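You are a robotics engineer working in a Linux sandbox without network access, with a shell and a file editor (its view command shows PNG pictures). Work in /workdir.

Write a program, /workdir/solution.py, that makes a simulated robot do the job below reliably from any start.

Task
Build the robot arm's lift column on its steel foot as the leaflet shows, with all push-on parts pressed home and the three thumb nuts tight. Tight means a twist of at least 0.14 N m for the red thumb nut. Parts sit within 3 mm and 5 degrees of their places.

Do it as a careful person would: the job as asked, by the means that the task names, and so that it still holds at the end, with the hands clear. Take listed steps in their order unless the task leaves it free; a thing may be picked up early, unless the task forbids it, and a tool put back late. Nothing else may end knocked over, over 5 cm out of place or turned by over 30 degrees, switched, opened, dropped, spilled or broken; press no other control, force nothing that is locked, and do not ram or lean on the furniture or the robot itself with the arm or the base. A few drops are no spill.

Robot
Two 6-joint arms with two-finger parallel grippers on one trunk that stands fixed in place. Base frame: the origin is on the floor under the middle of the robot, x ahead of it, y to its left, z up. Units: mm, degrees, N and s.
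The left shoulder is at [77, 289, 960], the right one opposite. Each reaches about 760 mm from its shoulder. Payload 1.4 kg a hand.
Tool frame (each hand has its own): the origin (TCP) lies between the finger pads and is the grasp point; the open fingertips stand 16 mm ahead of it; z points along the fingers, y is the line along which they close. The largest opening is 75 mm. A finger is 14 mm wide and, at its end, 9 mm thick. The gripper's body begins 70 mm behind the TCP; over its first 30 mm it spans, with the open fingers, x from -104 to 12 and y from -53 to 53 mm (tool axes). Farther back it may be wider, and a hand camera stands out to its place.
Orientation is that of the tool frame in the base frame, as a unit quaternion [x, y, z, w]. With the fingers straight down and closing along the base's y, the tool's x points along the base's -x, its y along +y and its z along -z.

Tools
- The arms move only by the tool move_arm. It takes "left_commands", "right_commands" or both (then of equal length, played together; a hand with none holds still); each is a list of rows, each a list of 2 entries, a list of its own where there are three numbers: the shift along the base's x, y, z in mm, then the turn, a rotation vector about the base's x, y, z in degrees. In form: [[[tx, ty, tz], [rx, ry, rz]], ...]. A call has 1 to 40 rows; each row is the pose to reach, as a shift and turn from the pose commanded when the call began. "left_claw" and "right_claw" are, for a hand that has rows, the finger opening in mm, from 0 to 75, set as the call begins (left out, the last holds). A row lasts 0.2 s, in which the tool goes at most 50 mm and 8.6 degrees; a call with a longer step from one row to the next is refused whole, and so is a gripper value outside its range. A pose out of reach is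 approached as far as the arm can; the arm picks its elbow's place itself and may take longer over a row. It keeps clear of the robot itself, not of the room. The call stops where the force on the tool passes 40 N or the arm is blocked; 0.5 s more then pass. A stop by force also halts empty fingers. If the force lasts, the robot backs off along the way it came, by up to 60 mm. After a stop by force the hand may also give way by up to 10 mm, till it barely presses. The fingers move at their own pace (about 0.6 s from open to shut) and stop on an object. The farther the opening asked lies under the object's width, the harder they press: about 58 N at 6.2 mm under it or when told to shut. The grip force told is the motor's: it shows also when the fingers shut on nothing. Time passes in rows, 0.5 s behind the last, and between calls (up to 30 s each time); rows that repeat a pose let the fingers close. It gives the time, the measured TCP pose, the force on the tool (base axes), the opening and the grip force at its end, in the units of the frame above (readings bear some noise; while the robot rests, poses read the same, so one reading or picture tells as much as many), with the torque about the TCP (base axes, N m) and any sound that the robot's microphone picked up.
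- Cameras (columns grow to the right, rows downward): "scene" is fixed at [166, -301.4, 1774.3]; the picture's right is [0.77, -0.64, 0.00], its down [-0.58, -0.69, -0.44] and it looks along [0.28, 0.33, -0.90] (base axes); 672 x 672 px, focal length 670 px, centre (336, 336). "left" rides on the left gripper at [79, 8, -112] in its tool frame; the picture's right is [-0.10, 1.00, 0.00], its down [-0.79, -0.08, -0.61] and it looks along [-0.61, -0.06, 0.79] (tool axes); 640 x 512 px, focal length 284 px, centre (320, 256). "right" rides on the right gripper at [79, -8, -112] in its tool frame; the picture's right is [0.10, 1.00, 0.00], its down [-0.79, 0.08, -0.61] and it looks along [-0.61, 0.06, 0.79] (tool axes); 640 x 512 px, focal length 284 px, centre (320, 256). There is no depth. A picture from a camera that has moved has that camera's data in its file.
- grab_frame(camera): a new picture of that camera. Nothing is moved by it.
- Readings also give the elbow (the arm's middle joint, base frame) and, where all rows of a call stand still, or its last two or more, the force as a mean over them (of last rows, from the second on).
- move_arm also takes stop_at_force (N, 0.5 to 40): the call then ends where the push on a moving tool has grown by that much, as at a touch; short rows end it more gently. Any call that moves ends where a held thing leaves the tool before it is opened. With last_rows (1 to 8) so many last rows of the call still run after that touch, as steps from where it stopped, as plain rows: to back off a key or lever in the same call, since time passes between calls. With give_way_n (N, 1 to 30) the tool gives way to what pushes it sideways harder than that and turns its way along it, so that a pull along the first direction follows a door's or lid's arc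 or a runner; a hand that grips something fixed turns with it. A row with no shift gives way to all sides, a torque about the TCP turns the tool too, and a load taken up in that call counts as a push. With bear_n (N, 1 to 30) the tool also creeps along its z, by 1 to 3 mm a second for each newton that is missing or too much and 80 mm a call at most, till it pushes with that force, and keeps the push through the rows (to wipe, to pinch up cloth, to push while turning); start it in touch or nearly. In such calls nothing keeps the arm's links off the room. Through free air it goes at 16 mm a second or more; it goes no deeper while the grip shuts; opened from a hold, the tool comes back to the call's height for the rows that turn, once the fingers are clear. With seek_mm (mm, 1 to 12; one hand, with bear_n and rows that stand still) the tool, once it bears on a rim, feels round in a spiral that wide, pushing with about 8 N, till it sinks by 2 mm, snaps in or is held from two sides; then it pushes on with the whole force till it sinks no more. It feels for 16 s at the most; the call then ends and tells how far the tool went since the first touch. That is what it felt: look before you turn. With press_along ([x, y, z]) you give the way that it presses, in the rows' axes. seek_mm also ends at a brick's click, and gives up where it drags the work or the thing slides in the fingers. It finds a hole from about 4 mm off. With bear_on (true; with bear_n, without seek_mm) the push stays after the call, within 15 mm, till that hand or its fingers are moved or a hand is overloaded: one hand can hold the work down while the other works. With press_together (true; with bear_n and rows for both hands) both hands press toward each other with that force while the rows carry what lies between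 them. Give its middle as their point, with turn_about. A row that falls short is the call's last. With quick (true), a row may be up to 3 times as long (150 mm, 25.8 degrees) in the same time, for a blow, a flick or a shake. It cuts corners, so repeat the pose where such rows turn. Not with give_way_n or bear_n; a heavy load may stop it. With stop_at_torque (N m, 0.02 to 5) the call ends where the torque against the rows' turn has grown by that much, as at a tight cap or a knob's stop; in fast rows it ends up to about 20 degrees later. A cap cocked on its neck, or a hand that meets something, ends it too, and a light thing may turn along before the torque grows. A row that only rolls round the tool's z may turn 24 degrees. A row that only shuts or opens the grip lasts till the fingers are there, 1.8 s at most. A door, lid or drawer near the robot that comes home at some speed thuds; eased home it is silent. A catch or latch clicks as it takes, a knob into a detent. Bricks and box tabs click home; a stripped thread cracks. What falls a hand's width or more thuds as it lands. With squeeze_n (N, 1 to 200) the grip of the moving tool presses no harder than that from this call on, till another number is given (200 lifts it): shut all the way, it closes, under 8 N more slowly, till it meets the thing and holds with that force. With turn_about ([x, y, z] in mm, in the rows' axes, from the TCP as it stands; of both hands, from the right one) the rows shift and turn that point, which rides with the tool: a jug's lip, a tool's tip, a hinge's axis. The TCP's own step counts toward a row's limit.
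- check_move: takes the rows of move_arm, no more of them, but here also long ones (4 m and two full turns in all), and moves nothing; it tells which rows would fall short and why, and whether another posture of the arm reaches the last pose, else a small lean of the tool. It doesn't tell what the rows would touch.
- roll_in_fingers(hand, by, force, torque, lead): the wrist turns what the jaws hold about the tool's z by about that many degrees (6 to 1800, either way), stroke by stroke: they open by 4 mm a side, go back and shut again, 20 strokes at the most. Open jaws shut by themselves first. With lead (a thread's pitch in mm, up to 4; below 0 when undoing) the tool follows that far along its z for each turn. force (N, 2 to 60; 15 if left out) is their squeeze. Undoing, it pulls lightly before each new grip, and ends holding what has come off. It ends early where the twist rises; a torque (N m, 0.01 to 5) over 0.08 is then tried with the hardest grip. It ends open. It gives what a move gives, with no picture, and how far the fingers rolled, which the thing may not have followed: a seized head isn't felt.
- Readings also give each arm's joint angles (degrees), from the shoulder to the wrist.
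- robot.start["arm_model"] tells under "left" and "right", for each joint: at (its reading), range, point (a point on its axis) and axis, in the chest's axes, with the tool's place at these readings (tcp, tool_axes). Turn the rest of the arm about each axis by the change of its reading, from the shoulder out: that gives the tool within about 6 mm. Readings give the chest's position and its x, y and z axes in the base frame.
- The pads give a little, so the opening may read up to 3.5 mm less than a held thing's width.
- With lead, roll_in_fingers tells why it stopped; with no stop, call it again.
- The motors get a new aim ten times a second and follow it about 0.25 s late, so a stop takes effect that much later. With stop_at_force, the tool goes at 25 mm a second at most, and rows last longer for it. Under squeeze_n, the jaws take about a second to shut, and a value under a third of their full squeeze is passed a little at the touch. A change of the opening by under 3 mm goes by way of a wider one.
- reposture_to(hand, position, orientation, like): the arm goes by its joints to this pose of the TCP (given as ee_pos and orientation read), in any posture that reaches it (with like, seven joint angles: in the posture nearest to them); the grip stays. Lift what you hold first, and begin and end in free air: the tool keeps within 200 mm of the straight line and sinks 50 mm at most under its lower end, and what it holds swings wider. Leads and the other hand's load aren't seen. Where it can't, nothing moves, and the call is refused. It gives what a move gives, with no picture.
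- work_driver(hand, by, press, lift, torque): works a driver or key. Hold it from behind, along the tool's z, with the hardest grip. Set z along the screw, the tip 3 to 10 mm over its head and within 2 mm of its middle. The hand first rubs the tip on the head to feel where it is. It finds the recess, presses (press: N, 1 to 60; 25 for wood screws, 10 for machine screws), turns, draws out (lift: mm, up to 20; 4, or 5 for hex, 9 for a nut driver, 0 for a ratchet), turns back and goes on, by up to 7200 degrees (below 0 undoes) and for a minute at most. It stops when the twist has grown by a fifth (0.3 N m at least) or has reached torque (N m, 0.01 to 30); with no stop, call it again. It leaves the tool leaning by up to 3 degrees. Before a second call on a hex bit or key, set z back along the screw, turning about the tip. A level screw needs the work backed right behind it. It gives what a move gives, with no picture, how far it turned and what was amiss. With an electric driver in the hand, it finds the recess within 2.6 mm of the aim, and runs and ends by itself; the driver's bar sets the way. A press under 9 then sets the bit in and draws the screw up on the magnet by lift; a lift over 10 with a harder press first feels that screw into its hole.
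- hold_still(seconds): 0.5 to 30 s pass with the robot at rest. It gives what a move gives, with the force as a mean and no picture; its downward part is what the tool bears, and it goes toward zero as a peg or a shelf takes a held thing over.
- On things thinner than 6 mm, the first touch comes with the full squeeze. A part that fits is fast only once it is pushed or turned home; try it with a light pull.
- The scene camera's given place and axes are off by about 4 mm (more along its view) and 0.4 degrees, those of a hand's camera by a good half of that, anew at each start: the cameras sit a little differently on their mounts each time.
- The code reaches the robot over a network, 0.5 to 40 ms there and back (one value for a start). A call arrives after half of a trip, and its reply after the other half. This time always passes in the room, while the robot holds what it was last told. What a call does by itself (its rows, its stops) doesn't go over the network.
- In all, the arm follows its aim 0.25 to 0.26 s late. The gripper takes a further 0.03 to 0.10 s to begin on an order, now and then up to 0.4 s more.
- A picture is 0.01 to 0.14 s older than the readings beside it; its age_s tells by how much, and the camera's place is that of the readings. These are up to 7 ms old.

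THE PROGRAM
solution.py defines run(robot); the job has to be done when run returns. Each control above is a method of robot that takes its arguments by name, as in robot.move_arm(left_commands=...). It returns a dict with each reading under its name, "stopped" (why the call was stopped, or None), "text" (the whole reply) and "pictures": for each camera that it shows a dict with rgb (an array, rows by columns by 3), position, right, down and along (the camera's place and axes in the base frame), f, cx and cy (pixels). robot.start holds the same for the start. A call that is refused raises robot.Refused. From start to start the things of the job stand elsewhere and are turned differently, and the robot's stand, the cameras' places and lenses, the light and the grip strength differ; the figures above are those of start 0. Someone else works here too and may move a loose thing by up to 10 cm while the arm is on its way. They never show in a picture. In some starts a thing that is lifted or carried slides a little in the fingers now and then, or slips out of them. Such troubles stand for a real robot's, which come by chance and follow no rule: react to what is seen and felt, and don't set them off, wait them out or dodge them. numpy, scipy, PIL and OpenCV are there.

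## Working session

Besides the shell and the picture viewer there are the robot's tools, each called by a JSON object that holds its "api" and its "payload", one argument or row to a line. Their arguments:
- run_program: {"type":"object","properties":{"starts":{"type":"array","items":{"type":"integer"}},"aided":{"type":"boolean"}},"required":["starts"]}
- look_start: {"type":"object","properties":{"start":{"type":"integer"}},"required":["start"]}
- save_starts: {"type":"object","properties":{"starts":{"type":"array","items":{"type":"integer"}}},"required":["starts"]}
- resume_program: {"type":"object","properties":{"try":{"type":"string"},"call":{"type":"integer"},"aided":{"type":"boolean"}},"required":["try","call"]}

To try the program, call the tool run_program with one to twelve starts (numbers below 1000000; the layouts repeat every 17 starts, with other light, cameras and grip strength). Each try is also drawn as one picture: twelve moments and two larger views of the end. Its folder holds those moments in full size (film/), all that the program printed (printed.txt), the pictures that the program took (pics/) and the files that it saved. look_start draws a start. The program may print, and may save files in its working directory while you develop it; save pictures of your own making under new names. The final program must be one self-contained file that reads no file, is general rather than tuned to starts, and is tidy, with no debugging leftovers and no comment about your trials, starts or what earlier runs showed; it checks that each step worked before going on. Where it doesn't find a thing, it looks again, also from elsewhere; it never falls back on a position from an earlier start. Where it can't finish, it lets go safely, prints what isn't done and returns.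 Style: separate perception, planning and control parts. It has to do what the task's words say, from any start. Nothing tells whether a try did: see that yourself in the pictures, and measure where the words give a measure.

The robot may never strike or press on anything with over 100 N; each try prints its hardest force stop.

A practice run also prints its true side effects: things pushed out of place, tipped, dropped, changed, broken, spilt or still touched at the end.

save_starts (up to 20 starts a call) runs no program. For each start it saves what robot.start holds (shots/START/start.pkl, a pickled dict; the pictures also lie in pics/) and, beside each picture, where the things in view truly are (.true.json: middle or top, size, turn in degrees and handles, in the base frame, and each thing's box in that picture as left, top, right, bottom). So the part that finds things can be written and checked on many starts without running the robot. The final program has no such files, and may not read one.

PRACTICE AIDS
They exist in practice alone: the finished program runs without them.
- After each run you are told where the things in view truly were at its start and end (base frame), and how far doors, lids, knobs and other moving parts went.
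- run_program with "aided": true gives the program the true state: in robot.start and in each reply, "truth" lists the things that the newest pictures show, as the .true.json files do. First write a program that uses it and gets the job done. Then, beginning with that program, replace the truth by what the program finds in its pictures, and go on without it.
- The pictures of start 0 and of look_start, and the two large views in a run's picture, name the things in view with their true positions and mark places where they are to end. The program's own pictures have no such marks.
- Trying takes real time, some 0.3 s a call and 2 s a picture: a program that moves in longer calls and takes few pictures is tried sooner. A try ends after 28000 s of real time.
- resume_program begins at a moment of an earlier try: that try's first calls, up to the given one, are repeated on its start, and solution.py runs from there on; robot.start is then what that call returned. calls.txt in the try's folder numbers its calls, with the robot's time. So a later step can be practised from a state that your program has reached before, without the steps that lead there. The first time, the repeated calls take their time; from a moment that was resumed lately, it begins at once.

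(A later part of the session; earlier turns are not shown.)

```bash
cd /workdir; wc -l src/*.py; cat src/00_head.py src/10_geometry.py src/20_robot.py src/30_kit.py
```

```text
   16 src/00_head.py
  193 src/10_geometry.py
  118 src/20_robot.py
  119 src/30_kit.py
  184 src/40_view.py
  153 src/43_find.py
   25 src/48_bench.py
   18 src/49_sight.py
  133 src/50_terrain.py
  129 src/55_grasps.py
   33 src/58_vantage.py
  145 src/70_arm.py
   49 src/75_hands.py
 1315 total
"""Builds the lift column on its steel foot, in the order of the leaflet.

The file has six parts: geometry, models (of the robot and of the kit), perception, planning,
control, and the job that ties them together. Units are mm, degrees and N; poses are 4 x 4
matrices in the robot's base frame unless a comment says otherwise.
"""
from collections import namedtuple
from dataclasses import dataclass, field
from functools import cached_property, lru_cache
from itertools import product

import cv2
import numpy as np
from scipy.optimize import least_squares
from scipy.spatial import ConvexHull
from scipy.spatial.transform import Rotation
# ======================================================================================
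# Geometry
# ======================================================================================

def turn(vector):
    """Rotation matrix of a rotation vector in degrees."""
    return Rotation.from_rotvec(np.radians(vector)).as_matrix()


def turn_vector(R):
    return np.degrees(Rotation.from_matrix(R).as_rotvec())


def pose(place=(0, 0, 0), R=np.eye(3)):
    place, R = np.asarray(place, float), np.asarray(R, float)
    T = np.zeros(np.broadcast_shapes(place.shape[:-1], R.shape[:-2]) + (4, 4))
    T[..., :3, :3], T[..., :3, 3], T[..., 3, 3] = R, place, 1
    return T


def hinge(axis, angle, place=(0, 0, 0)):
    """Pose turned by angle (or by an array of angles) about axis 0, 1 or 2."""
    a = np.radians(angle)
    R = np.zeros(np.shape(a) + (3, 3))
    i, j = (axis + 1) % 3, (axis + 2) % 3
    R[..., axis, axis] = 1
    R[..., i, i] = R[..., j, j] = np.cos(a)
    R[..., j, i], R[..., i, j] = np.sin(a), -np.sin(a)
    return pose(place, R)


def inv(T):
    R = np.swapaxes(T[..., :3, :3], -1, -2)
    return pose(-(R @ T[..., :3, 3:])[..., 0], R)


def apply(T, points):
    """Points (n, 3) moved by one pose or by a stack of poses."""
    return np.asarray(points) @ np.swapaxes(T[..., :3, :3], -1, -2) + T[..., None, :3, 3]


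def nudge(T, step):
    """T shifted and turned along its own axes by a 6-vector."""
    step = np.asarray(step, float)
    return T @ pose(step[..., :3], turn(step[..., 3:]))


def gap(A, B):
    """The 6-vector that nudges A onto B."""
    D = inv(A) @ B
    return np.r_[D[:3, 3], turn_vector(D[:3, :3])]


def raised(T, height):
    return pose(np.multiply.outer(height, [0, 0, 1])) @ T


def yaw_of(T):
    return np.degrees(np.arctan2(T[1, 0], T[0, 0]))


def lean_of(T):
    return np.degrees(np.arccos(np.clip(T[2, 2], -1, 1)))


def wrap(angle, period=360):
    return (angle + period / 2) % period - period / 2


def line(A, B, step=10.0, step_turn=3.0):
    """Poses on the straight way from A (left out) to B."""
    d = gap(A, B)
    n = int(max(np.linalg.norm(d[:3]) / step, np.linalg.norm(d[3:]) / step_turn)) + 1
    return nudge(A, np.arange(1, n + 1)[:, None] / n * d)


def tool_at(place, heading, tilt):
    """Tool pose with level jaws; heading is the way it looks, tilt its lean from straight down."""
    return hinge(2, heading, place) @ hinge(1, 180 - np.asarray(tilt, float))


def box(x0, x1, y0, y1, z0, z1):
    return np.array([[x0, y0], [x1, y0], [x1, y1], [x0, y1]], float), z0, z1


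def ring_points(radius, z, n=12, centre=(0, 0)):
    a = (np.arange(n) + 0.5) * 2 * np.pi / n
    return np.c_[centre[0] + radius * np.cos(a), centre[1] + radius * np.sin(a), np.full(n, z)]


def grid(*axes):
    return np.stack(np.meshgrid(*axes, indexing="ij"), -1).reshape(-1, len(axes)).astype(float)


def skin(corners, step):
    """Points about step apart all over the convex hull of the corners."""
    corners = np.asarray(corners, float)
    points = []
    for face in corners[ConvexHull(corners).simplices]:
        n = int(2 * np.linalg.norm(face - np.roll(face, 1, 0), axis=1).max() / step) + 1
        share = grid(np.arange(n + 1), np.arange(n + 1)) / n
        share = share[share.sum(1) < 1.0001]
        points.append(face[0] + share @ (face[1:] - face[0]))
    points = np.vstack(points)
    return np.vstack([corners, points[np.unique(np.round(points / step), axis=0, return_index=True)[1]]])


class Shape:
    """A solid of upright cylinders (x, y, r, z0, z1), upright convex prisms (outline, z0, z1) and
    convex hulls, with the edges that a picture shows of it. rings (x, y, r, z) and lines (a, b)
    are further edges, such as the rims of holes."""

    def __init__(self, cylinders=(), prisms=(), hulls=(), rings=(), lines=(), step=1.5):
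        self.cylinders = np.array(cylinders, float).reshape(-1, 5)
        solids = [np.array([[*p, z] for p in o for z in (z0, z1)]) for o, z0, z1 in prisms] + list(hulls)
        faces = [np.unique(ConvexHull(s).equations.round(6), axis=0) for s in solids]
        self.planes = np.tile([0, 0, 0, -1e3], (len(faces), max(map(len, faces), default=1), 1))
        for planes, face in zip(self.planes, faces):
            planes[:len(face)] = face
        self.pieces = solids + [np.vstack([ring_points(r, z, 16, (x, y)) for z in ends])
                                for x, y, r, *ends in self.cylinders]
        edges = [np.zeros((0, 9))]

        def add_line(a, b, outward):
            a, b = np.array(a, float), np.array(b, float)
            length = np.linalg.norm(b - a)
            n = int(np.clip(length / step, 1, 24))
            share = (np.arange(n)[:, None] + 0.5) / n
            edges.append(np.c_[a + share * (b - a), np.tile([*(b - a) / length, *outward], (n, 1))])

        def add_circle(x, y, r, z, side):
            unit = ring_points(1, 0, int(np.clip(6.3 * r / step, 10, 48)))
            outward = unit * abs(side) + [0, 0, -side if side else 1]
            edges.append(np.c_[[x, y, z] + r * unit, np.cross([0, 0, 1], unit), outward])

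        for outline, z0, z1 in prisms:
            along = np.roll(outline, -1, 0) - outline
            out = along[:, ::-1] * [1, -1] / np.linalg.norm(along, axis=1)[:, None]
            for k, corner in enumerate(outline):
                add_line([*corner, z1], [*(corner + along[k]), z1], [*out[k], -1])
                add_line([*corner, z0], [*(corner + along[k]), z0], [*out[k], 1])
                add_line([*corner, z0], [*corner, z1], [*(out[k] + out[k - 1]), 0])
        for x, y, r, z0, z1 in self.cylinders:
            add_circle(x, y, r, z1, 1)
            add_circle(x, y, r, z0, -1)
        for ring in rings:
            add_circle(*ring, 0)
        for a, b in lines:
            add_line(a, b, (0, 0, 0))
        edges = np.vstack(edges)
        edges = edges[~self.holds(edges[:, :3] + 0.3 * edges[:, 6:])]
        self.points, self.tangents = edges[:, :3], edges[:, 3:6]
        flanks = []
        for x, y, r, z0, z1 in self.cylinders:
            n = int(np.clip((z1 - z0) / step, 1, 20))
            flanks += [(x, y, r, z0 + (k + 0.5) / n * (z1 - z0), side) for k in range(n) for side in (-1, 1)]
        self.flanks = np.array(flanks).reshape(-1, 5)

    @cached_property
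    def surface(self):
        return np.vstack([skin(piece, 6.0) for piece in self.pieces])

    def holds(self, points):
        c, z = self.cylinders, points[:, 2:]
        radial = np.linalg.norm(points[:, None, :2] - c[:, :2], axis=2)
        in_cylinder = (radial < c[:, 2] - 0.05) & (z > c[:, 3] + 0.05) & (z < c[:, 4] - 0.05)
        depth = np.einsum("mkj,nj->nmk", self.planes[..., :3], points) + self.planes[..., 3]
        return in_cylinder.any(1) | (depth < -0.05).all(2).any(1)

    def edges(self, eye):
        """Edge points and their tangents, with the flanks of the cylinders as seen from eye."""
        centre, r, z, side = self.flanks[:, :2], *self.flanks[:, 2:].T
        d = eye[:2] - centre
        a = np.arctan2(d[:, 1], d[:, 0]) + side * np.arccos(r / np.maximum(np.hypot(*d.T), r))
        flank = np.c_[centre + r[:, None] * np.c_[np.cos(a), np.sin(a)], z]
        return np.vstack([self.points, flank]), np.vstack([self.tangents, np.tile([0, 0, 1.0], (len(z), 1))])

    def hides(self, eye, points, grow=-0.12):
        """Which points the solid, grown by so much, hides from eye."""
        rays, c = points - eye, self.cylinders
        with np.errstate(divide="ignore", invalid="ignore"):
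            offset = eye[:2] - c[:, :2]
            a, b = (rays[:, :2] ** 2).sum(1)[:, None], rays[:, :2] @ offset.T
            root = np.sqrt(b * b - a * ((offset ** 2).sum(1) - (c[:, 2] + grow) ** 2))
            low, high = (c[:, 3] - grow - eye[2]) / rays[:, 2:], (c[:, 4] + grow - eye[2]) / rays[:, 2:]
            enter = np.maximum((-b - root) / a, np.minimum(low, high)).clip(0)
            leave = np.minimum((-b + root) / a, np.maximum(low, high)).clip(None, 1)
            hidden = (enter < leave).any(1)
            slope = np.einsum("mkj,nj->nmk", self.planes[..., :3], rays) + 1e-12
            cross = (grow - self.planes[..., 3] - self.planes[..., :3] @ eye) / slope
            enter = np.where(slope < 0, cross, 0).max(2).clip(0)
            leave = np.where(slope > 0, cross, 1).min(2).clip(None, 1)
        return hidden | (enter < leave).any(1)
# ======================================================================================
# Models: the robot
# ======================================================================================

SIDES = {"left": 1, "right": -1}
JOINT_RANGE = np.array([[-120, 120], [-60, 118], [2, 175], [-88, 88], [-75, 75], [-118, 118]], float)
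UPPER_ARM, FOREARM, WRIST = 264.0, (245.0, 60.0), 74.0
FLANGE = np.array([-44, 0, -166.3])
LONGEST_STRETCH = 513.0
OPEN = 75.0
JOINT_GIVE = np.array([0, 0.03, 0.02, 0.62, 0.85, 0])
BASE_PLAY = 0.12


def shoulder(side):
    return np.array([60, 300 * side, 959.9])


def link_poses(side, q):
    """Poses of forearm, wrist and tool for joint angles q (..., 6)."""
    q = np.moveaxis(np.asarray(q, float), -1, 0)
    forearm = hinge(2, q[0], shoulder(side)) @ hinge(1, q[1], (20, 0, 0)) @ hinge(1, q[2] - 90, (0, 0, UPPER_ARM))
    wrist = forearm @ hinge(1, q[3] - 90, (FOREARM[0], 0, FOREARM[1]))
    return forearm, wrist, wrist @ hinge(0, q[4], (0, 0, -WRIST)) @ hinge(2, q[5]) @ hinge(1, 180, FLANGE)


def forward(side, q):
    return link_poses(side, q)[2]


def inverse(side, T):
    """Joint angles for tool poses T, and the slack left to the nearest limit (below 0: no reach)."""
    centre = T[..., :3, 3] + T[..., :3, :3] @ FLANGE - shoulder(side)
    azimuth = np.degrees(np.arctan2(centre[..., 1], centre[..., 0]))
    R = (hinge(2, -azimuth) @ T)[..., :3, :3]
    pitch = np.degrees(np.arctan2(R[..., 0, 2], -R[..., 2, 2]))
    R = hinge(1, pitch)[..., :3, :3] @ R
    yaw = np.degrees(np.arcsin(np.clip(R[..., 1, 2], -1, 1)))
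    roll = np.degrees(np.arctan2(-R[..., 0, 1], -R[..., 0, 0]))
    out = np.hypot(centre[..., 0], centre[..., 1]) - WRIST * np.sin(np.radians(pitch)) - 20
    up = centre[..., 2] + WRIST * np.cos(np.radians(pitch))
    stretch, lower = np.hypot(out, up), np.hypot(*FOREARM)

    def corner(a, b, c):
        return np.degrees(np.arccos(np.clip((a * a + b * b - c * c) / (2 * a * b), -1, 1)))

    lift = np.degrees(np.arctan2(out, up)) - corner(UPPER_ARM, stretch, lower)
    elbow = 180 - corner(UPPER_ARM, lower, stretch) + np.degrees(np.arctan2(FOREARM[1], FOREARM[0]))
    q = np.stack([azimuth, lift, elbow, 180 - pitch - lift - elbow, yaw, roll], -1)
    slack = np.minimum(q - JOINT_RANGE[:, 0], JOINT_RANGE[:, 1] - q).min(-1)
    return q, np.minimum(slack, LONGEST_STRETCH - stretch)


def sag(side, q):
    """How far the links' own weight bends each joint beyond its motor, in degrees."""
    forearm, wrist, tool = link_poses(side, np.asarray(q)[..., None, :] + np.eye(7, 6) * 0.01)
    masses = ((0.8, tool, (-32, 0, -105)), (0.45, wrist, (25, 0, -55)), (1.8, forearm, (78, 0, 28)))
    energy = sum(9.81e-3 * mass * (link[..., 2, :] @ [*centre, 1]) for mass, link, centre in masses)
    return (energy[..., 6:] - energy[..., :6]) / np.radians(0.01) * JOINT_GIVE


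# A finger is a blade: rows of (z, x of its back edge, x of its front edge, thickness), tool frame.
BLADE = [(16, -6.4, 5.6, 3.0), (-7, -25, 6, 6.7), (-11, -29, 6, 7.4), (-25, -45, 6.3, 12.7),
         (-38, -75, 6.6, 18), (-45, -104, 7, 22), (-56, -104, 12, 22)]
PALM = grid((-104, 12), (-42, 42), (-90, -56))
PALM_CLEARANCE = np.array([(x, side * y, z) for x, y in ((10, 30), (-22, 52), (-68, 52), (-103, 33))
                           for side in (-1, 1) for z in (-100, -56)])


def finger_hulls(opening, least=0):
    return [np.array([(x, side * (opening / 2 + y), z) for z, back, front, thick in rows
                      for x in (back, front) for y in (0, max(thick, least))])
            for side in (-1, 1) for rows in zip(BLADE, BLADE[1:])]


def drum(axis, radius, start, end, centre=(0, 0, 0)):
    ends = np.vstack([ring_points(radius, start), ring_points(radius, end)])
    return np.roll(ends, axis + 1, axis=1) + centre


def camera_hulls(side):
    bar = np.vstack([grid([x], y + np.array([-4, 4]), (-124, -116)) for x, y in ((0, 0), (80, 8 * side))])
    return [bar, grid((72, 100), 8 * side + np.array([-14, 14]), (-138, -110))]


@lru_cache(128)
def hand_shape(opening, side=0):
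    """The hand with the outline of its fingers as edges; given a side, with its camera too."""
    lines = []
    for sign in (-1, 1):
        back = [(4.5, 0.1, 16), (-6.4, 0.2, 16), (-25.3, 0.6, -7), (-45, 2.6, -25)]
        front = [(5.6, 3, 15), (6, 7.4, -11.3), (6.4, 14.7, -29.8), (7, 22.3, -49.6)]
        for chain in [back, front] + [[(5.6, 0.7, 16), (5.6, 1.3, 16)]] * 3:
            chain = [(x, sign * (opening / 2 + y), z) for x, y, z in chain]
            lines += zip(chain, chain[1:])
    return Shape(hulls=finger_hulls(opening) + [PALM, HAND_MOTOR] + camera_hulls(side) * abs(side), lines=lines)


@lru_cache(128)
def hand_points(side, opening):
    """Points all over the hand and its camera, tool frame."""
    return np.vstack([skin(hull, 5.0) for hull in finger_hulls(opening, 8) + [PALM_CLEARANCE, HAND_MOTOR] + camera_hulls(side)])


HAND_MOTOR = drum(2, 31, -170, -90, (-44, 0, 0))
WRIST_POINTS = np.vstack([skin(drum(0, 33, -35, 88, (0, 0, -WRIST)), 11), skin(drum(1, 35, -42, 42), 11),
                          skin(grid((0, 88), (-33, 33), (-WRIST, 0)), 11)])
FOREARM_POINTS = skin(drum(0, 38, 0, FOREARM[0], (0, 0, FOREARM[1])), 12)


def arm_points(side, q, hand):
    """Points all over an arm at postures q, given those of its hand."""
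    forearm, wrist, tool = link_poses(side, q)
    return np.concatenate([apply(tool, hand), apply(wrist, WRIST_POINTS), apply(forearm, FOREARM_POINTS)], -2)


# An arm's errors: six joint offsets, a nudge of its base and a nudge of its camera.
ARM_ERROR_SPREAD = np.array([1, 0.7, 0.7, 2, 2, 2] + [8, 4, 2.5, 0.4, 0.7, 0.01] + [0.5, 0.5, 1, 0.15, 0.15, 0.15])
# ======================================================================================
# Models: the kit. A part's frame stands on its lowest point; the foot's has the motor's axis
# as z and looks along y at the rear rod.
# ======================================================================================

TABLE = 742.0
RODS = [(-58, 0), (58, 0), (0, 58)]
FRONT = (0, -52)


def frame(x, y, inner, z0, z1, centre=(0, 0)):
    """The four walls of a pocket."""
    (u, v), (a, b) = centre, inner
    return [box(u - x, u - a, v - y, v + y, z0, z1), box(u + a, u + x, v - y, v + y, z0, z1),
            box(u - x, u + x, v + b, v + y, z0, z1), box(u - x, u + x, v - y, v - b, z0, z1)]


def tee(height):
    return [box(-76, 76, -18, 18, 0, height), box(-18, 18, 18, 76, 0, height)]


def octagon(a, c, z0, z1):
    return np.array([[a, -c], [a, c], [c, a], [-c, a], [-a, c], [-a, -c], [-c, -a], [c, -a]], float), z0, z1


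FOOT = Shape(
    cylinders=[(x, y, *piece) for x, y in RODS for piece in ((12, 8, 75), (4.8, 75, 174), (2.65, 174, 192))],
    prisms=[box(-84.9, 84.9, -70, 79.9, 7.1, 7.2), *frame(24.8, 24.8, (21.35, 21.35), 8, 19.1)[:3],
            box(-24.8, -9.2, -24.8, -21.35, 8, 19.1), box(9.2, 24.8, -24.8, -21.35, 8, 19.1),
            box(-13, 13, -60.6, -43.4, 8, 53), box(-8.2, 8.2, -58.8, -55.3, 53, 61.3),
            box(-8.2, 8.2, -48.7, -45.2, 53, 61.3)], step=2.0)

# A grip: the point of the part that the finger tips come down to, the headings that the hand may
# have there (None: any), and the part's width between the pads.
Grip = namedtuple("Grip", "point headings width")


@dataclass(eq=False)
class Kind:
    name: str
    shape: Shape
    spots: dict
    symmetry: int
    grips: list
    seats: list
    entry: float
    drops: tuple = (0,)
    lean: float = 0.3
    rest: float = 0

    @property
    def height(self):
        return np.vstack(self.shape.pieces)[:, 2].max()

    @property
    def radius(self):
        return np.linalg.norm(np.vstack(self.shape.pieces)[:, :2], axis=1).max()


def disc(name, radius, height, holes, spots, grip_height, seats, entry, **more):
    shape = Shape([(0, 0, radius, 0, height)], rings=[(0, 0, r, height) for r in holes])
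    return Kind(name, shape, spots, 0, [Grip((0, 0, grip_height), None, 2 * radius)], seats, entry, **more)


def on_rods(z):
    return [(x, y, z) for x, y in RODS[::-1]]


MOTOR = Kind(
    "stepper motor",
    Shape([(0, 0, 10.5, 38, 39.7), (0, 0, 2.3, 39.7, 60)], [octagon(21, 16.8, 0, 38), box(-8, 8, -28, -21, 1.5, 7.5)],
          rings=[(x, y, 1.5, 38) for x, y in product((-15.5, 15.5), repeat=2)]),
    {"grey": ring_points(16, 38), "black": grid((-20.5, 20.5), (-10, 10), (15, 23))[:, [1, 0, 2]]}, 1,
    [Grip((0, -13, 24), (90,), 42), Grip((0, -4, 25), (270,), 42), Grip((0, 0, 42), (90, *range(254, 287, 4)), 4.6)],
    [(0, 0, 8)], 11)
SWITCH = Kind(
    "limit switch",
    Shape([(0, 0, 1.9, 21, 26)], [box(-12, 12, -7.6, 7.6, 8.6, 9.6), box(-9.7, 9.7, -3.4, 3.4, 9.6, 21)]),
    {"red": grid((-11, -5, 5, 11), (-6.3, 6.3), [9.6]), "black": grid((-7.5, -5, 5, 7.5), [0], (16, 20))}, 2,
    [Grip((0, 0, 12.5), (90, 270), 19.4), Grip((0, 0, 12.5), (0, 180), 6.9)], [(*FRONT, 56)], 6)
COUPLER = disc("shaft coupler", 9.5, 25, [5.3], {"blue": np.vstack([ring_points(7.4, 25), ring_points(5, 8)])},
               8, [(0, 0, 56)], 12)
SPINDLE = Kind(
    "spindle", Shape([(0, 0, 4, 0, 18), (0, 0, 11, 18, 21.5), (0, 0, 5, 21.5, 31), (0, 0, 4, 31, 139)]),
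    {"brass": ring_points(8.5, 21.5)}, 0, [Grip((0, 0, 95), None, 8)], [(0, 0, 69)], 12, lean=2, rest=4)
STOP = disc("bump stop", 14, 16, [5.4], {"black": np.vstack([ring_points(10, 16), ring_points(10, 5)])},
            2.5, on_rods(75), 117, drops=(0, 15, 30, 45, 60, 75))
CARRIAGE = Kind(
    "carriage",
    Shape(prisms=tee(17.5) + [box(-15, 15, -61, -18, 0, 7.7), *frame(15, 9.5, (12.1, 6.6), 7.7, 17.5, FRONT)],
          rings=[(x, y, 10, 17.5) for x, y in RODS] + [(0, 0, 5.5, 17.5)], step=2.5),
    {"orange": np.r_[grid((-72, -40, -20, 20, 40, 72), (-12, 12), [17]), grid((-12, 12), (-50, -30, 30, 45, 72), [8])]},
    1, [Grip((0, -50, 2.5), (90, 270), 30)], [(0, 0, 91)], 118, drops=(0, 10, 25))
BUSH = Kind(
    "rod bearing",
    Shape([(0, 0, 9.3, 0, 16), (0, 0, 15, 16, 19.5), (0, 0, 9.2, 19.5, 36)], rings=[(0, 0, 5.7, 36)]),
    {"grey": np.vstack([ring_points(12.3, 19.5), ring_points(7.4, 36)])}, 0, [Grip((0, 0, 22), None, 18.5)], on_rods(93), 99, drops=(0, 10, 20, 35, 50))
SERVO = Kind(
    "servo", Shape([(0, 0, 2.5, 26, 32)], [box(-11.5, 11.5, -6, 6, 0, 26)]),
    {"blue": grid((-9.5, -6, 6, 9.5), (-4, 4), [26])}, 2,
    [Grip((0, 0, 13), (90, 270), 23), Grip((0, 0, 13), (0, 180), 12)], [(*FRONT, 99)], 10)
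PINION = Kind(
    "pinion", Shape([(0, 0, 5, 0, 6), (0, 0, 11.5, 6, 14)]), {"yellow": np.vstack([ring_points(9, 14), ring_points(4, 14, 4)])}, 0,
    [Grip((0, 0, 3), None, 24)], [(*FRONT, 126)], 5, lean=8)
PLATE = Kind(
    "top plate",
    Shape([(0, 0, 15.1, 10, 13)], tee(10), rings=[(x, y, 3.5, 10) for x, y in RODS] + [(0, 0, 12.8, 13)], step=2.5),
    {"white": np.r_[grid((-72, -45, -25, 25, 45, 72), (-12, 12), [10]), grid((-12, 12), (30, 45, 72), [10])]}, 1,
    [Grip((0, 38, 2), (90, 270), 36), Grip((-38, 0, 2), (0, 180), 36), Grip((38, 0, 2), (0, 180), 36)], [(0, 0, 174)], 34)
BEARING = disc("ball bearing", 12, 8, [10.3, 6.3, 4.9], {"red": ring_points(8.3, 8)}, 2, [(0, 0, 184)], 24, drops=(0, 3))
NUT = disc("thumb nut", 11, 12, [3], {"red": np.vstack([ring_points(7.5, 12), ring_points(7.5, 4)])},
           2.5, on_rods(184), 8)
WHEEL = disc("hand wheel", 14.5, 20, [], {"purple": np.vstack([ring_points(11, 20), ring_points(4, 20, 4)])},
             7, [(0, 0, 196)], 12)

ORDER = [MOTOR, SWITCH, COUPLER, SPINDLE, STOP, CARRIAGE, BUSH, SERVO, PINION, PLATE, BEARING, NUT, WHEEL]

STAND = Kind("foot", FOOT, {"grey": grid((-75, -35, 35, 75), (-62, -30, 35, 72), [7])}, 1, [], [()], 0)
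CUP = Shape([(0, 0, 8, 0, 22)], [box(-20, 20, -27, 27, 0, 4)])
```

```bash
cd /workdir; cat src/40_view.py src/43_find.py
```

```text
# ======================================================================================
# Perception: pictures, and fitting shapes to their edges
# ======================================================================================

# Ranges of hue (degrees), saturation and brightness.
COLOURS = {"red": (-15, 17, 0.27, 1, 0.09, 1), "orange": (17, 36, 0.5, 1, 0.3, 1), "brass": (32, 56, 0.45, 1, 0.25, 1),
           "yellow": (38, 70, 0.32, 1, 0.55, 1), "blue": (198, 234, 0.38, 1, 0.15, 1), "purple": (245, 300, 0.28, 1, 0.2, 1),
           "black": (-30, 330, 0, 0.27, 0, 0.33), "grey": (-30, 330, 0, 0.19, 0.24, 1), "white": (-30, 330, 0, 0.2, 0.66, 1)}


class View:
    """A picture with the pose of its camera. blockers are (shape, pose, growth) of what hides things."""

    def __init__(self, picture, camera, blockers=()):
        self.rgb, self.focal = picture["rgb"], picture["f"]
        self.centre = np.array([picture["cx"], picture["cy"]]) - 0.5
        self.camera, self.blockers = camera, list(blockers)
        self.sightings = []

    def set_tool(self, tool):
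        """Places a hand camera's view by the pose of its tool."""
        self.tool, self.camera = tool, tool @ self.arm.mount()
        self.blockers[:1] = [(hand_shape(self.opening), tool, 1.2)]

    @cached_property
    def smooth(self):
        return cv2.GaussianBlur(self.rgb.astype(np.float32), (0, 0), 0.6)

    @cached_property
    def edge_maps(self):
        """How clearly each pixel lies on an edge, for each of 8 directions of its normal."""
        gx, gy = cv2.Sobel(self.smooth, -1, 1, 0), cv2.Sobel(self.smooth, -1, 0, 1)
        scale = (self.smooth.mean(2) + 60) * 0.8
        slopes = [np.linalg.norm(gx * np.cos(a) + gy * np.sin(a), axis=2) / scale for a in np.arange(8) * np.pi / 8]
        return np.array([cv2.GaussianBlur(np.clip(slopes[k] - slopes[k - 4], 0, 1) * 255, (0, 0), 1.0)
                         for k in range(8)]).astype(np.uint8)

    @cached_property
    def colours(self):
        """For each colour, how far each pixel has it."""
        hsv = cv2.cvtColor(self.smooth / 255, cv2.COLOR_RGB2HSV)
        hsv[..., 0] = (hsv[..., 0] + 30) % 360 - 30
        hsv[hsv[..., 2] < 0.09, 1] = 0
        return {name: cv2.blur(cv2.inRange(hsv, limits[::2], tuple(np.add(limits[1::2], 1e-3))), (3, 3))
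                for name, limits in COLOURS.items()}

    @cached_property
    def clear(self):
        """255 where the hand itself isn't in the picture."""
        mask = np.full(self.rgb.shape[:2], 255, np.uint8)
        for hull in finger_hulls(self.opening) + [PALM]:
            cv2.fillConvexPoly(mask, cv2.convexHull(self.project(hull, self.tool).astype(np.int32)), 0)
        return cv2.erode(mask, np.ones((9, 9)))

    def steepness(self, T):
        """The sine of the angle at which the camera looks down on T."""
        sight = self.camera[:3, 3] - T[:3, 3]
        return max(sight[2] / np.linalg.norm(sight), 0.05)

    def project(self, points, T=np.eye(4)):
        seen = apply(inv(self.camera) @ T, points)
        return seen[..., :2] / seen[..., 2:].clip(1) * self.focal + self.centre

    def inside(self, pixels):
        return ((pixels > 3) & (pixels < np.array(self.rgb.shape[1::-1]) - 4)).all(-1)

    def lookup(self, image, pixels, *channel):
        u, v = np.moveaxis(np.round(pixels).astype(int), -1, 0)
        return image[(*channel, v.clip(0, self.rgb.shape[0] - 1), u.clip(0, self.rgb.shape[1] - 1))]

    def shows(self, points, others=()):
        """Which of these base-frame points are in the picture and hidden by nothing."""
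        eye = self.camera[:3, 3]
        seen = self.inside(self.project(points)) & ((points - eye) @ self.camera[:3, 2] > 20)
        for shape, T, grow in [*self.blockers, *others]:
            local = inv(T)
            seen[seen] = ~shape.hides(apply(local, [eye])[0], apply(local, points[seen]), grow)
        return seen

    def outline(self, bodies, T, others=()):
        """The visible edges of bodies, given as (shape, pose in T): their points in T's frame,
        their pixels and their normals in the picture."""
        points, tangents = [], []
        for shape, local in bodies:
            p, t = shape.edges(apply(inv(T @ local), [self.camera[:3, 3]])[0])
            points.append(apply(local, p))
            tangents.append(t @ local[:3, :3].T)
        points, tangents = np.vstack(points), np.vstack(tangents)
        seen = self.shows(apply(T, points), [(shape, T @ local, -0.12) for shape, local in bodies] + list(others))
        pixels = self.project(points[seen], T)
        along = self.project(points[seen] + 0.1 * tangents[seen], T) - pixels
        along /= np.linalg.norm(along, axis=1)[:, None] + 1e-12
        return points[seen], pixels, along[:, ::-1] * [1, -1]

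    def edges_near(self, pixels, normals, reach):
        """For each pixel, how far along its normal the likeliest edge lies, and how clear that is."""
        if not len(pixels):
            return np.zeros(0), np.zeros(0)
        steps = np.arange(-reach - 1, reach + 1.01, 0.5)
        places = pixels[:, None] + steps[:, None] * normals[:, None]
        along = normals[:, None, ::-1] * [1, -1]
        colours = sum(cv2.remap(self.smooth, (places + k * along).astype(np.float32), None, cv2.INTER_LINEAR,
                                borderMode=cv2.BORDER_REPLICATE) for k in (-1, 0, 1)) / 3
        slope = 100 * np.linalg.norm(colours[:, 2:] - colours[:, :-2], axis=2) / (colours[:, 1:-1].mean(2) + 60)
        peak = (slope[:, 1:-1] >= slope[:, :-2]) & (slope[:, 1:-1] > slope[:, 2:])
        merit = peak * np.sqrt(slope[:, 1:-1]) * np.exp(-0.5 * (steps[2:-2] / (0.7 * reach)) ** 2)
        best, rows = merit.argmax(1), np.arange(len(pixels))
        before, at, after = (slope[rows, best + k] for k in range(3))
        offset = steps[best + 2] + 0.25 * (before - after) / np.minimum(before - 2 * at + after, -1e-6)
        clearness = (merit.max(1) > 0) * np.clip((at - 4) / 12, 0, 1)
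        return np.where(clearness > 0, offset, 0), clearness

    def leverage(self, T, points, normals):
        """Pixels that each edge point moves along its normal for each nudge of T."""
        local = inv(self.camera) @ T
        seen = apply(local, points)
        pull = self.focal / seen[:, 2:] * np.c_[normals, -(normals * seen[:, :2]).sum(1) / seen[:, 2]]
        pull = pull @ local[:3, :3]
        return np.c_[pull, np.radians(np.cross(points, pull))]


# quality: the share of the expected edges that were found; information: inverse covariance of a nudge.
Fit = namedtuple("Fit", "pose quality edges information")
EDGE_NOISE = 0.8


def alone(shape):
    return [(shape, np.eye(4))]


def fit(views, bodies, start, spread, prior=None, others=(), reaches=(4, 3, 3, 2, 2, 1.5), pivot=np.eye(4), near=1e4):
    """The pose near start at which the edges of bodies best match the views, given that it lies
    within about spread (a nudge at pivot) of prior. Edges within near of the pivot count most."""
    T, prior = start @ pivot, (start if prior is None else prior) @ pivot
    bodies = [(shape, inv(pivot) @ local) for shape, local in bodies]
    stiffness = np.diag(1 / np.asarray(spread, float) ** 2)
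    for reach in reaches:
        rows = []
        for view in views:
            points, pixels, normals = view.outline(bodies, T, others)
            rows.append(np.c_[view.leverage(T, points, normals), *view.edges_near(pixels, normals, reach),
                              1 + (points ** 2).sum(1) / near ** 2])
        rows = np.vstack(rows)
        J, (offset, clearness, remoteness) = rows[:, :6], rows[:, 6:].T
        step, drift = np.zeros(6), gap(T, prior)
        for _ in range(4):
            weight = clearness / (1 + ((offset - J @ step) / (0.3 * reach)) ** 2) / EDGE_NOISE ** 2 / remoteness
            information = J.T @ (weight[:, None] * J)
            step = np.linalg.solve(information + stiffness, J.T @ (weight * offset) + stiffness @ drift)
        T = nudge(T, step)
    found = (clearness * (abs(offset - J @ step) < 0.8)).sum()
    return Fit(T @ inv(pivot), found / max(len(rows), 20), len(rows), information)


def edge_scores(view, bodies, T, guesses, others=(), most=250):
    """How well the outline that bodies have at T matches the picture at each of the guessed poses."""
    points, _, normals = view.outline(bodies, T, others)
    if len(points) < 8:
        return np.zeros(len(guesses))
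    thin = slice(None, None, len(points) // most + 1)
    channel = np.round(np.arctan2(normals[thin, 1], normals[thin, 0]) * 8 / np.pi).astype(int) % 8
    return view.lookup(view.edge_maps, view.project(points[thin], guesses), channel).mean(1) / 255


def camera_pose(picture):
    U, _, V = np.linalg.svd(np.stack([picture["right"], picture["down"], picture["along"]], 1))
    return pose(picture["position"], U @ V)


def swing_search(view, bodies, T, angle, others=()):
    """T swung about the camera, by up to angle, to where its outline matches best."""
    steps = np.arange(-angle, angle + 0.01, 0.4)
    guesses = view.camera @ pose(R=turn(grid(steps, steps, steps[len(steps) // 2 % 3::3]))) @ inv(view.camera) @ T
    return guesses[edge_scores(view, bodies, T, guesses, others, 150).argmax()]


def fit_mount(picture, mount, opening):
    """The true pose of a hand's camera in the tool frame, from the outline of the open fingers."""
    view, hand = View(picture, np.eye(4)), hand_shape(opening)
    points = apply(inv(mount), hand.points)
    outline = Shape(hulls=[PALM - [0, 0, 1000]])
    outline.points, outline.tangents = points, hand.tangents @ mount[:3, :3]
    result = fit([view], alone(outline), np.eye(4), [1.5, 1.5, 3, 0.15, 0.15, 0.15], reaches=(9, 8, 6, 4, 4, 3, 2, 1.5))
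    return mount @ inv(result.pose), result.quality
# ======================================================================================
# Perception: finding things, and calibrating the arms by them
# ======================================================================================

@dataclass(eq=False)
class Thing:
    """Something that lies on the table. For a round one, the yaw of its pose means nothing."""
    kind: Kind
    pose: np.ndarray
    relays: int = 0


def colour_scores(view, kind, T, guesses, others=()):
    """How far the picture has a kind's colours where it should, at each of the guessed poses."""
    scores = []
    for colour, spots in kind.spots.items():
        spots = spots[view.shows(apply(T, spots), [(kind.shape, T, -1.0), *others])]
        scores += list(view.lookup(view.colours[colour], view.project(spots, guesses)).T / 255)
    return np.mean(scores, 0) if scores else np.zeros(len(guesses))


def search(views, kind, T, shifts, yaws=(0,), others=()):
    """Of the poses made from T by these base-frame shifts and own yaws, the likeliest, with its score."""
    best = (-1, T)
    for yaw in yaws:
        turned = T @ hinge(2, yaw)
        guesses = pose(shifts) @ turned
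        scores = np.mean([edge_scores(view, alone(kind.shape), turned, guesses, others, 120)
                          + 0.6 * colour_scores(view, kind, turned, guesses, others) for view in views], 0)
        best = max(best, (scores.max(), guesses[scores.argmax()]), key=lambda pair: pair[0])
    return best


def locate(views, kind, T, reach, turn_reach=0, others=()):
    """Fits a thing that lies within reach of T, turned by up to turn_reach. The fit's quality
    counts edges and colours alike."""
    pixel = min(np.linalg.norm(view.camera[:3, 3] - T[:3, 3]) / view.focal for view in views)
    turn_reach = min(turn_reach, 180 / kind.symmetry) if kind.symmetry else 0
    for step in (max(2.5 * pixel, kind.radius / 12), 1.2 * pixel)[reach < 8 * pixel and turn_reach < 20:]:
        turn_step = np.clip(2 * np.degrees(step / kind.radius), 2, 15)
        steps = np.arange(-int(reach / step), int(reach / step) + 1) * step
        yaws = np.arange(-int(turn_reach / turn_step), int(turn_reach / turn_step) + 1) * turn_step
        T = search(views, kind, T, grid(steps, steps, [0]), yaws, others)[1]
        reach, turn_reach = 1.5 * step, turn_step * bool(kind.symmetry)
    level = hinge(2, yaw_of(T), (*T[:2, 3], TABLE + kind.rest))
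    spread = [4, 4, 1 + kind.lean / 8, kind.lean, kind.lean, 6 if kind.symmetry else 1e-3]
    result = fit(views, alone(kind.shape), T, spread, level, others, (3, 3, 2, 2, 1.5))
    colour = np.mean([colour_scores(view, kind, result.pose, result.pose[None], others) for view in views])
    return result._replace(quality=np.sqrt(result.quality * colour))


def showing(views, kind, T, others=()):
    """The views that show most of a thing, the nearest first."""
    points = apply(T, kind.shape.points[::len(kind.shape.points) // 30 + 1])
    views = [view for view in views if view.shows(points, others).mean() > 0.8]
    return sorted(views, key=lambda view: np.linalg.norm(view.camera[:3, 3] - T[:3, 3]) / np.sqrt(view.steepness(T)))


SWEEP_CORNER, SWEEP_SIZE, SWEEP_CELL = np.array([140, -520]), (330, 520), 2.0


def colour_peaks(views, kind, count):
    """The places on the table where the views best agree on a patch of a kind's first colour."""
    colour, spots = next(iter(kind.spots.items()))
    height = TABLE + kind.rest + spots[:, 2].max()
    plane = np.array([[0, SWEEP_CELL, SWEEP_CORNER[0]], [SWEEP_CELL, 0, SWEEP_CORNER[1]], [0, 0, height], [0, 0, 1]])
    total, cover = np.zeros((2, *SWEEP_SIZE), np.float32)
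    for view in views:
        lens = np.array([[view.focal, 0, view.centre[0]], [0, view.focal, view.centre[1]], [0, 0, 1]])
        mapping = lens @ inv(view.camera)[:3] @ plane
        depth = mapping[2, 0] * np.arange(SWEEP_SIZE[1]) + mapping[2, 1] * np.arange(SWEEP_SIZE[0])[:, None] + mapping[2, 2]
        has, clear = (cv2.warpPerspective(image, mapping, SWEEP_SIZE[::-1], flags=cv2.INTER_LINEAR | cv2.WARP_INVERSE_MAP)
                      for image in (view.colours[colour], view.clear))
        weight = clear / 255 * (depth > 30) * (300 / depth.clip(250)) ** 2
        total += weight * has / 255
        cover += weight
    share = total / (cover + 0.1)
    size = np.linalg.norm(spots[:, :2], axis=1).mean() / SWEEP_CELL
    heat = cv2.GaussianBlur(share, (0, 0), 0.7 * size) - cv2.GaussianBlur(share, (0, 0), 1.8 * size)
    cells = np.argwhere((heat == cv2.dilate(heat, np.ones((13, 13)))) & (heat > 0.02))
    cells = cells[np.argsort(-heat[tuple(cells.T)])[:count]]
    return [pose([*(SWEEP_CORNER + cell * SWEEP_CELL), TABLE + kind.rest]) for cell in cells]


def detect(views, wanted, known):
    """Finds things on the table, given how many of each kind are wanted and the bodies that are known."""
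    others = [(shape, T, 1.0) for shape, T in known]
    ground, finds = Terrain(known), []
    for kind, count in sorted(wanted.items(), key=lambda item: item[0].symmetry > 0):
        for T in colour_peaks(views, kind, count + 8):
            taken = [find for find in finds if find[0] > SURE and np.linalg.norm(find[2][:2, 3] - T[:2, 3]) < 14]
            best = showing(views, kind, T, others)[:3]
            if best and not taken and ground.room(apply(T, [(0, 0, 5)])[None], 0)[0] >= 0:
                result = locate(best, kind, T, 6 + kind.radius / 3, 180, others)
                finds.append((result.quality - 0.1 * (len(best) == 1), kind, result.pose))
            if sum(find[0] > SURE and find[1] is kind for find in finds) >= count:
                break
    things = []
    for quality, kind, T in sorted(finds, key=lambda find: -find[0]):
        apart = all(np.linalg.norm(thing.pose[:2, 3] - T[:2, 3]) > 17 for thing in things)
        if quality > LIKELY and apart and sum(thing.kind is kind for thing in things) < wanted[kind]:
            things.append(Thing(kind, T))
            things[-1].quality = quality
    detect.finds = finds
    return things


SURE, LIKELY = 0.8, 0.45


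def sight(view, thing, seen):
    """Notes where a view shows a thing, for the calibration."""
    marks = np.array([(0, 0, min(0.7 * thing.kind.height, 25))])
    if thing.kind is STAND:
        marks = np.vstack([grid((-80, 0, 80), (-65, 75), [7]), on_rods(75), on_rods(180)])
    pixels = view.project(marks, seen)
    view.sightings.append((thing, marks[view.inside(pixels)], pixels[view.inside(pixels)]))


def calibrate(arms, views):
    """Fits the errors of both arms, and the places of the things, to all sightings."""
    things = list({thing: 0 for view in views for thing, *_ in view.sightings})
    n, shifts = len(ARM_ERROR_SPREAD), pose(np.eye(3)[:2] * 0.1)
    stiffness = 1 / np.r_[ARM_ERROR_SPREAD, ARM_ERROR_SPREAD, np.tile([30, 30, 10], len(things))] ** 2
    for tolerance in (30, 5, 2, 1.5):
        normal = np.diag(stiffness)
        pull = -stiffness * np.r_[arms[0].errors, arms[1].errors, np.zeros(3 * len(things))]
        for view in (view for view in views if view.sightings):
            errors = view.arm.errors + 0.1 * np.eye(n + 1, n)
            cameras = view.arm.true_pose(view.joints, view.play, errors) @ view.arm.mount(errors)
            rows, misses, noise = [], [], []
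            for thing, marks, pixels in view.sightings:
                moved = np.array([*(shifts @ thing.pose), thing.pose @ hinge(2, 0.1)])
                seen = apply(np.vstack([inv(cameras[-1]) @ moved, inv(cameras) @ thing.pose]), marks)
                seen = (seen[..., :2] / seen[..., 2:] * view.focal + view.centre).reshape(len(seen), -1)
                slopes, row = (seen[:-1] - seen[-1]).T / 0.1, np.zeros((pixels.size, len(stiffness)))
                row[:, 2 * n + 3 * things.index(thing):][:, :3] = slopes[:, :3]
                row[:, n * arms.index(view.arm):][:, :n] = slopes[:, 3:]
                rows.append(row)
                misses.append(pixels.ravel() - seen[-1])
                noise += [0.3 * (1 + (misses[-1] ** 2).mean() / tolerance ** 2) ** 2] * pixels.size
            rows = np.vstack(rows)
            wobble = rows[:, n * arms.index(view.arm):][:, :6] * 0.08
            weighted = np.linalg.solve(np.diag(noise) + wobble @ wobble.T, rows).T
            normal += weighted @ rows
            pull += weighted @ np.concatenate(misses)
        step = np.linalg.solve(normal, pull)
        for arm, change in zip(arms, step[:2 * n].reshape(2, n)):
            arm.errors = arm.errors + change
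        for thing, (x, y, yaw) in zip(things, step[2 * n:].reshape(-1, 3)):
            thing.pose = pose((x, y, 0)) @ thing.pose @ hinge(2, yaw)
    for view in views:
        view.arm.place_view(view)
```

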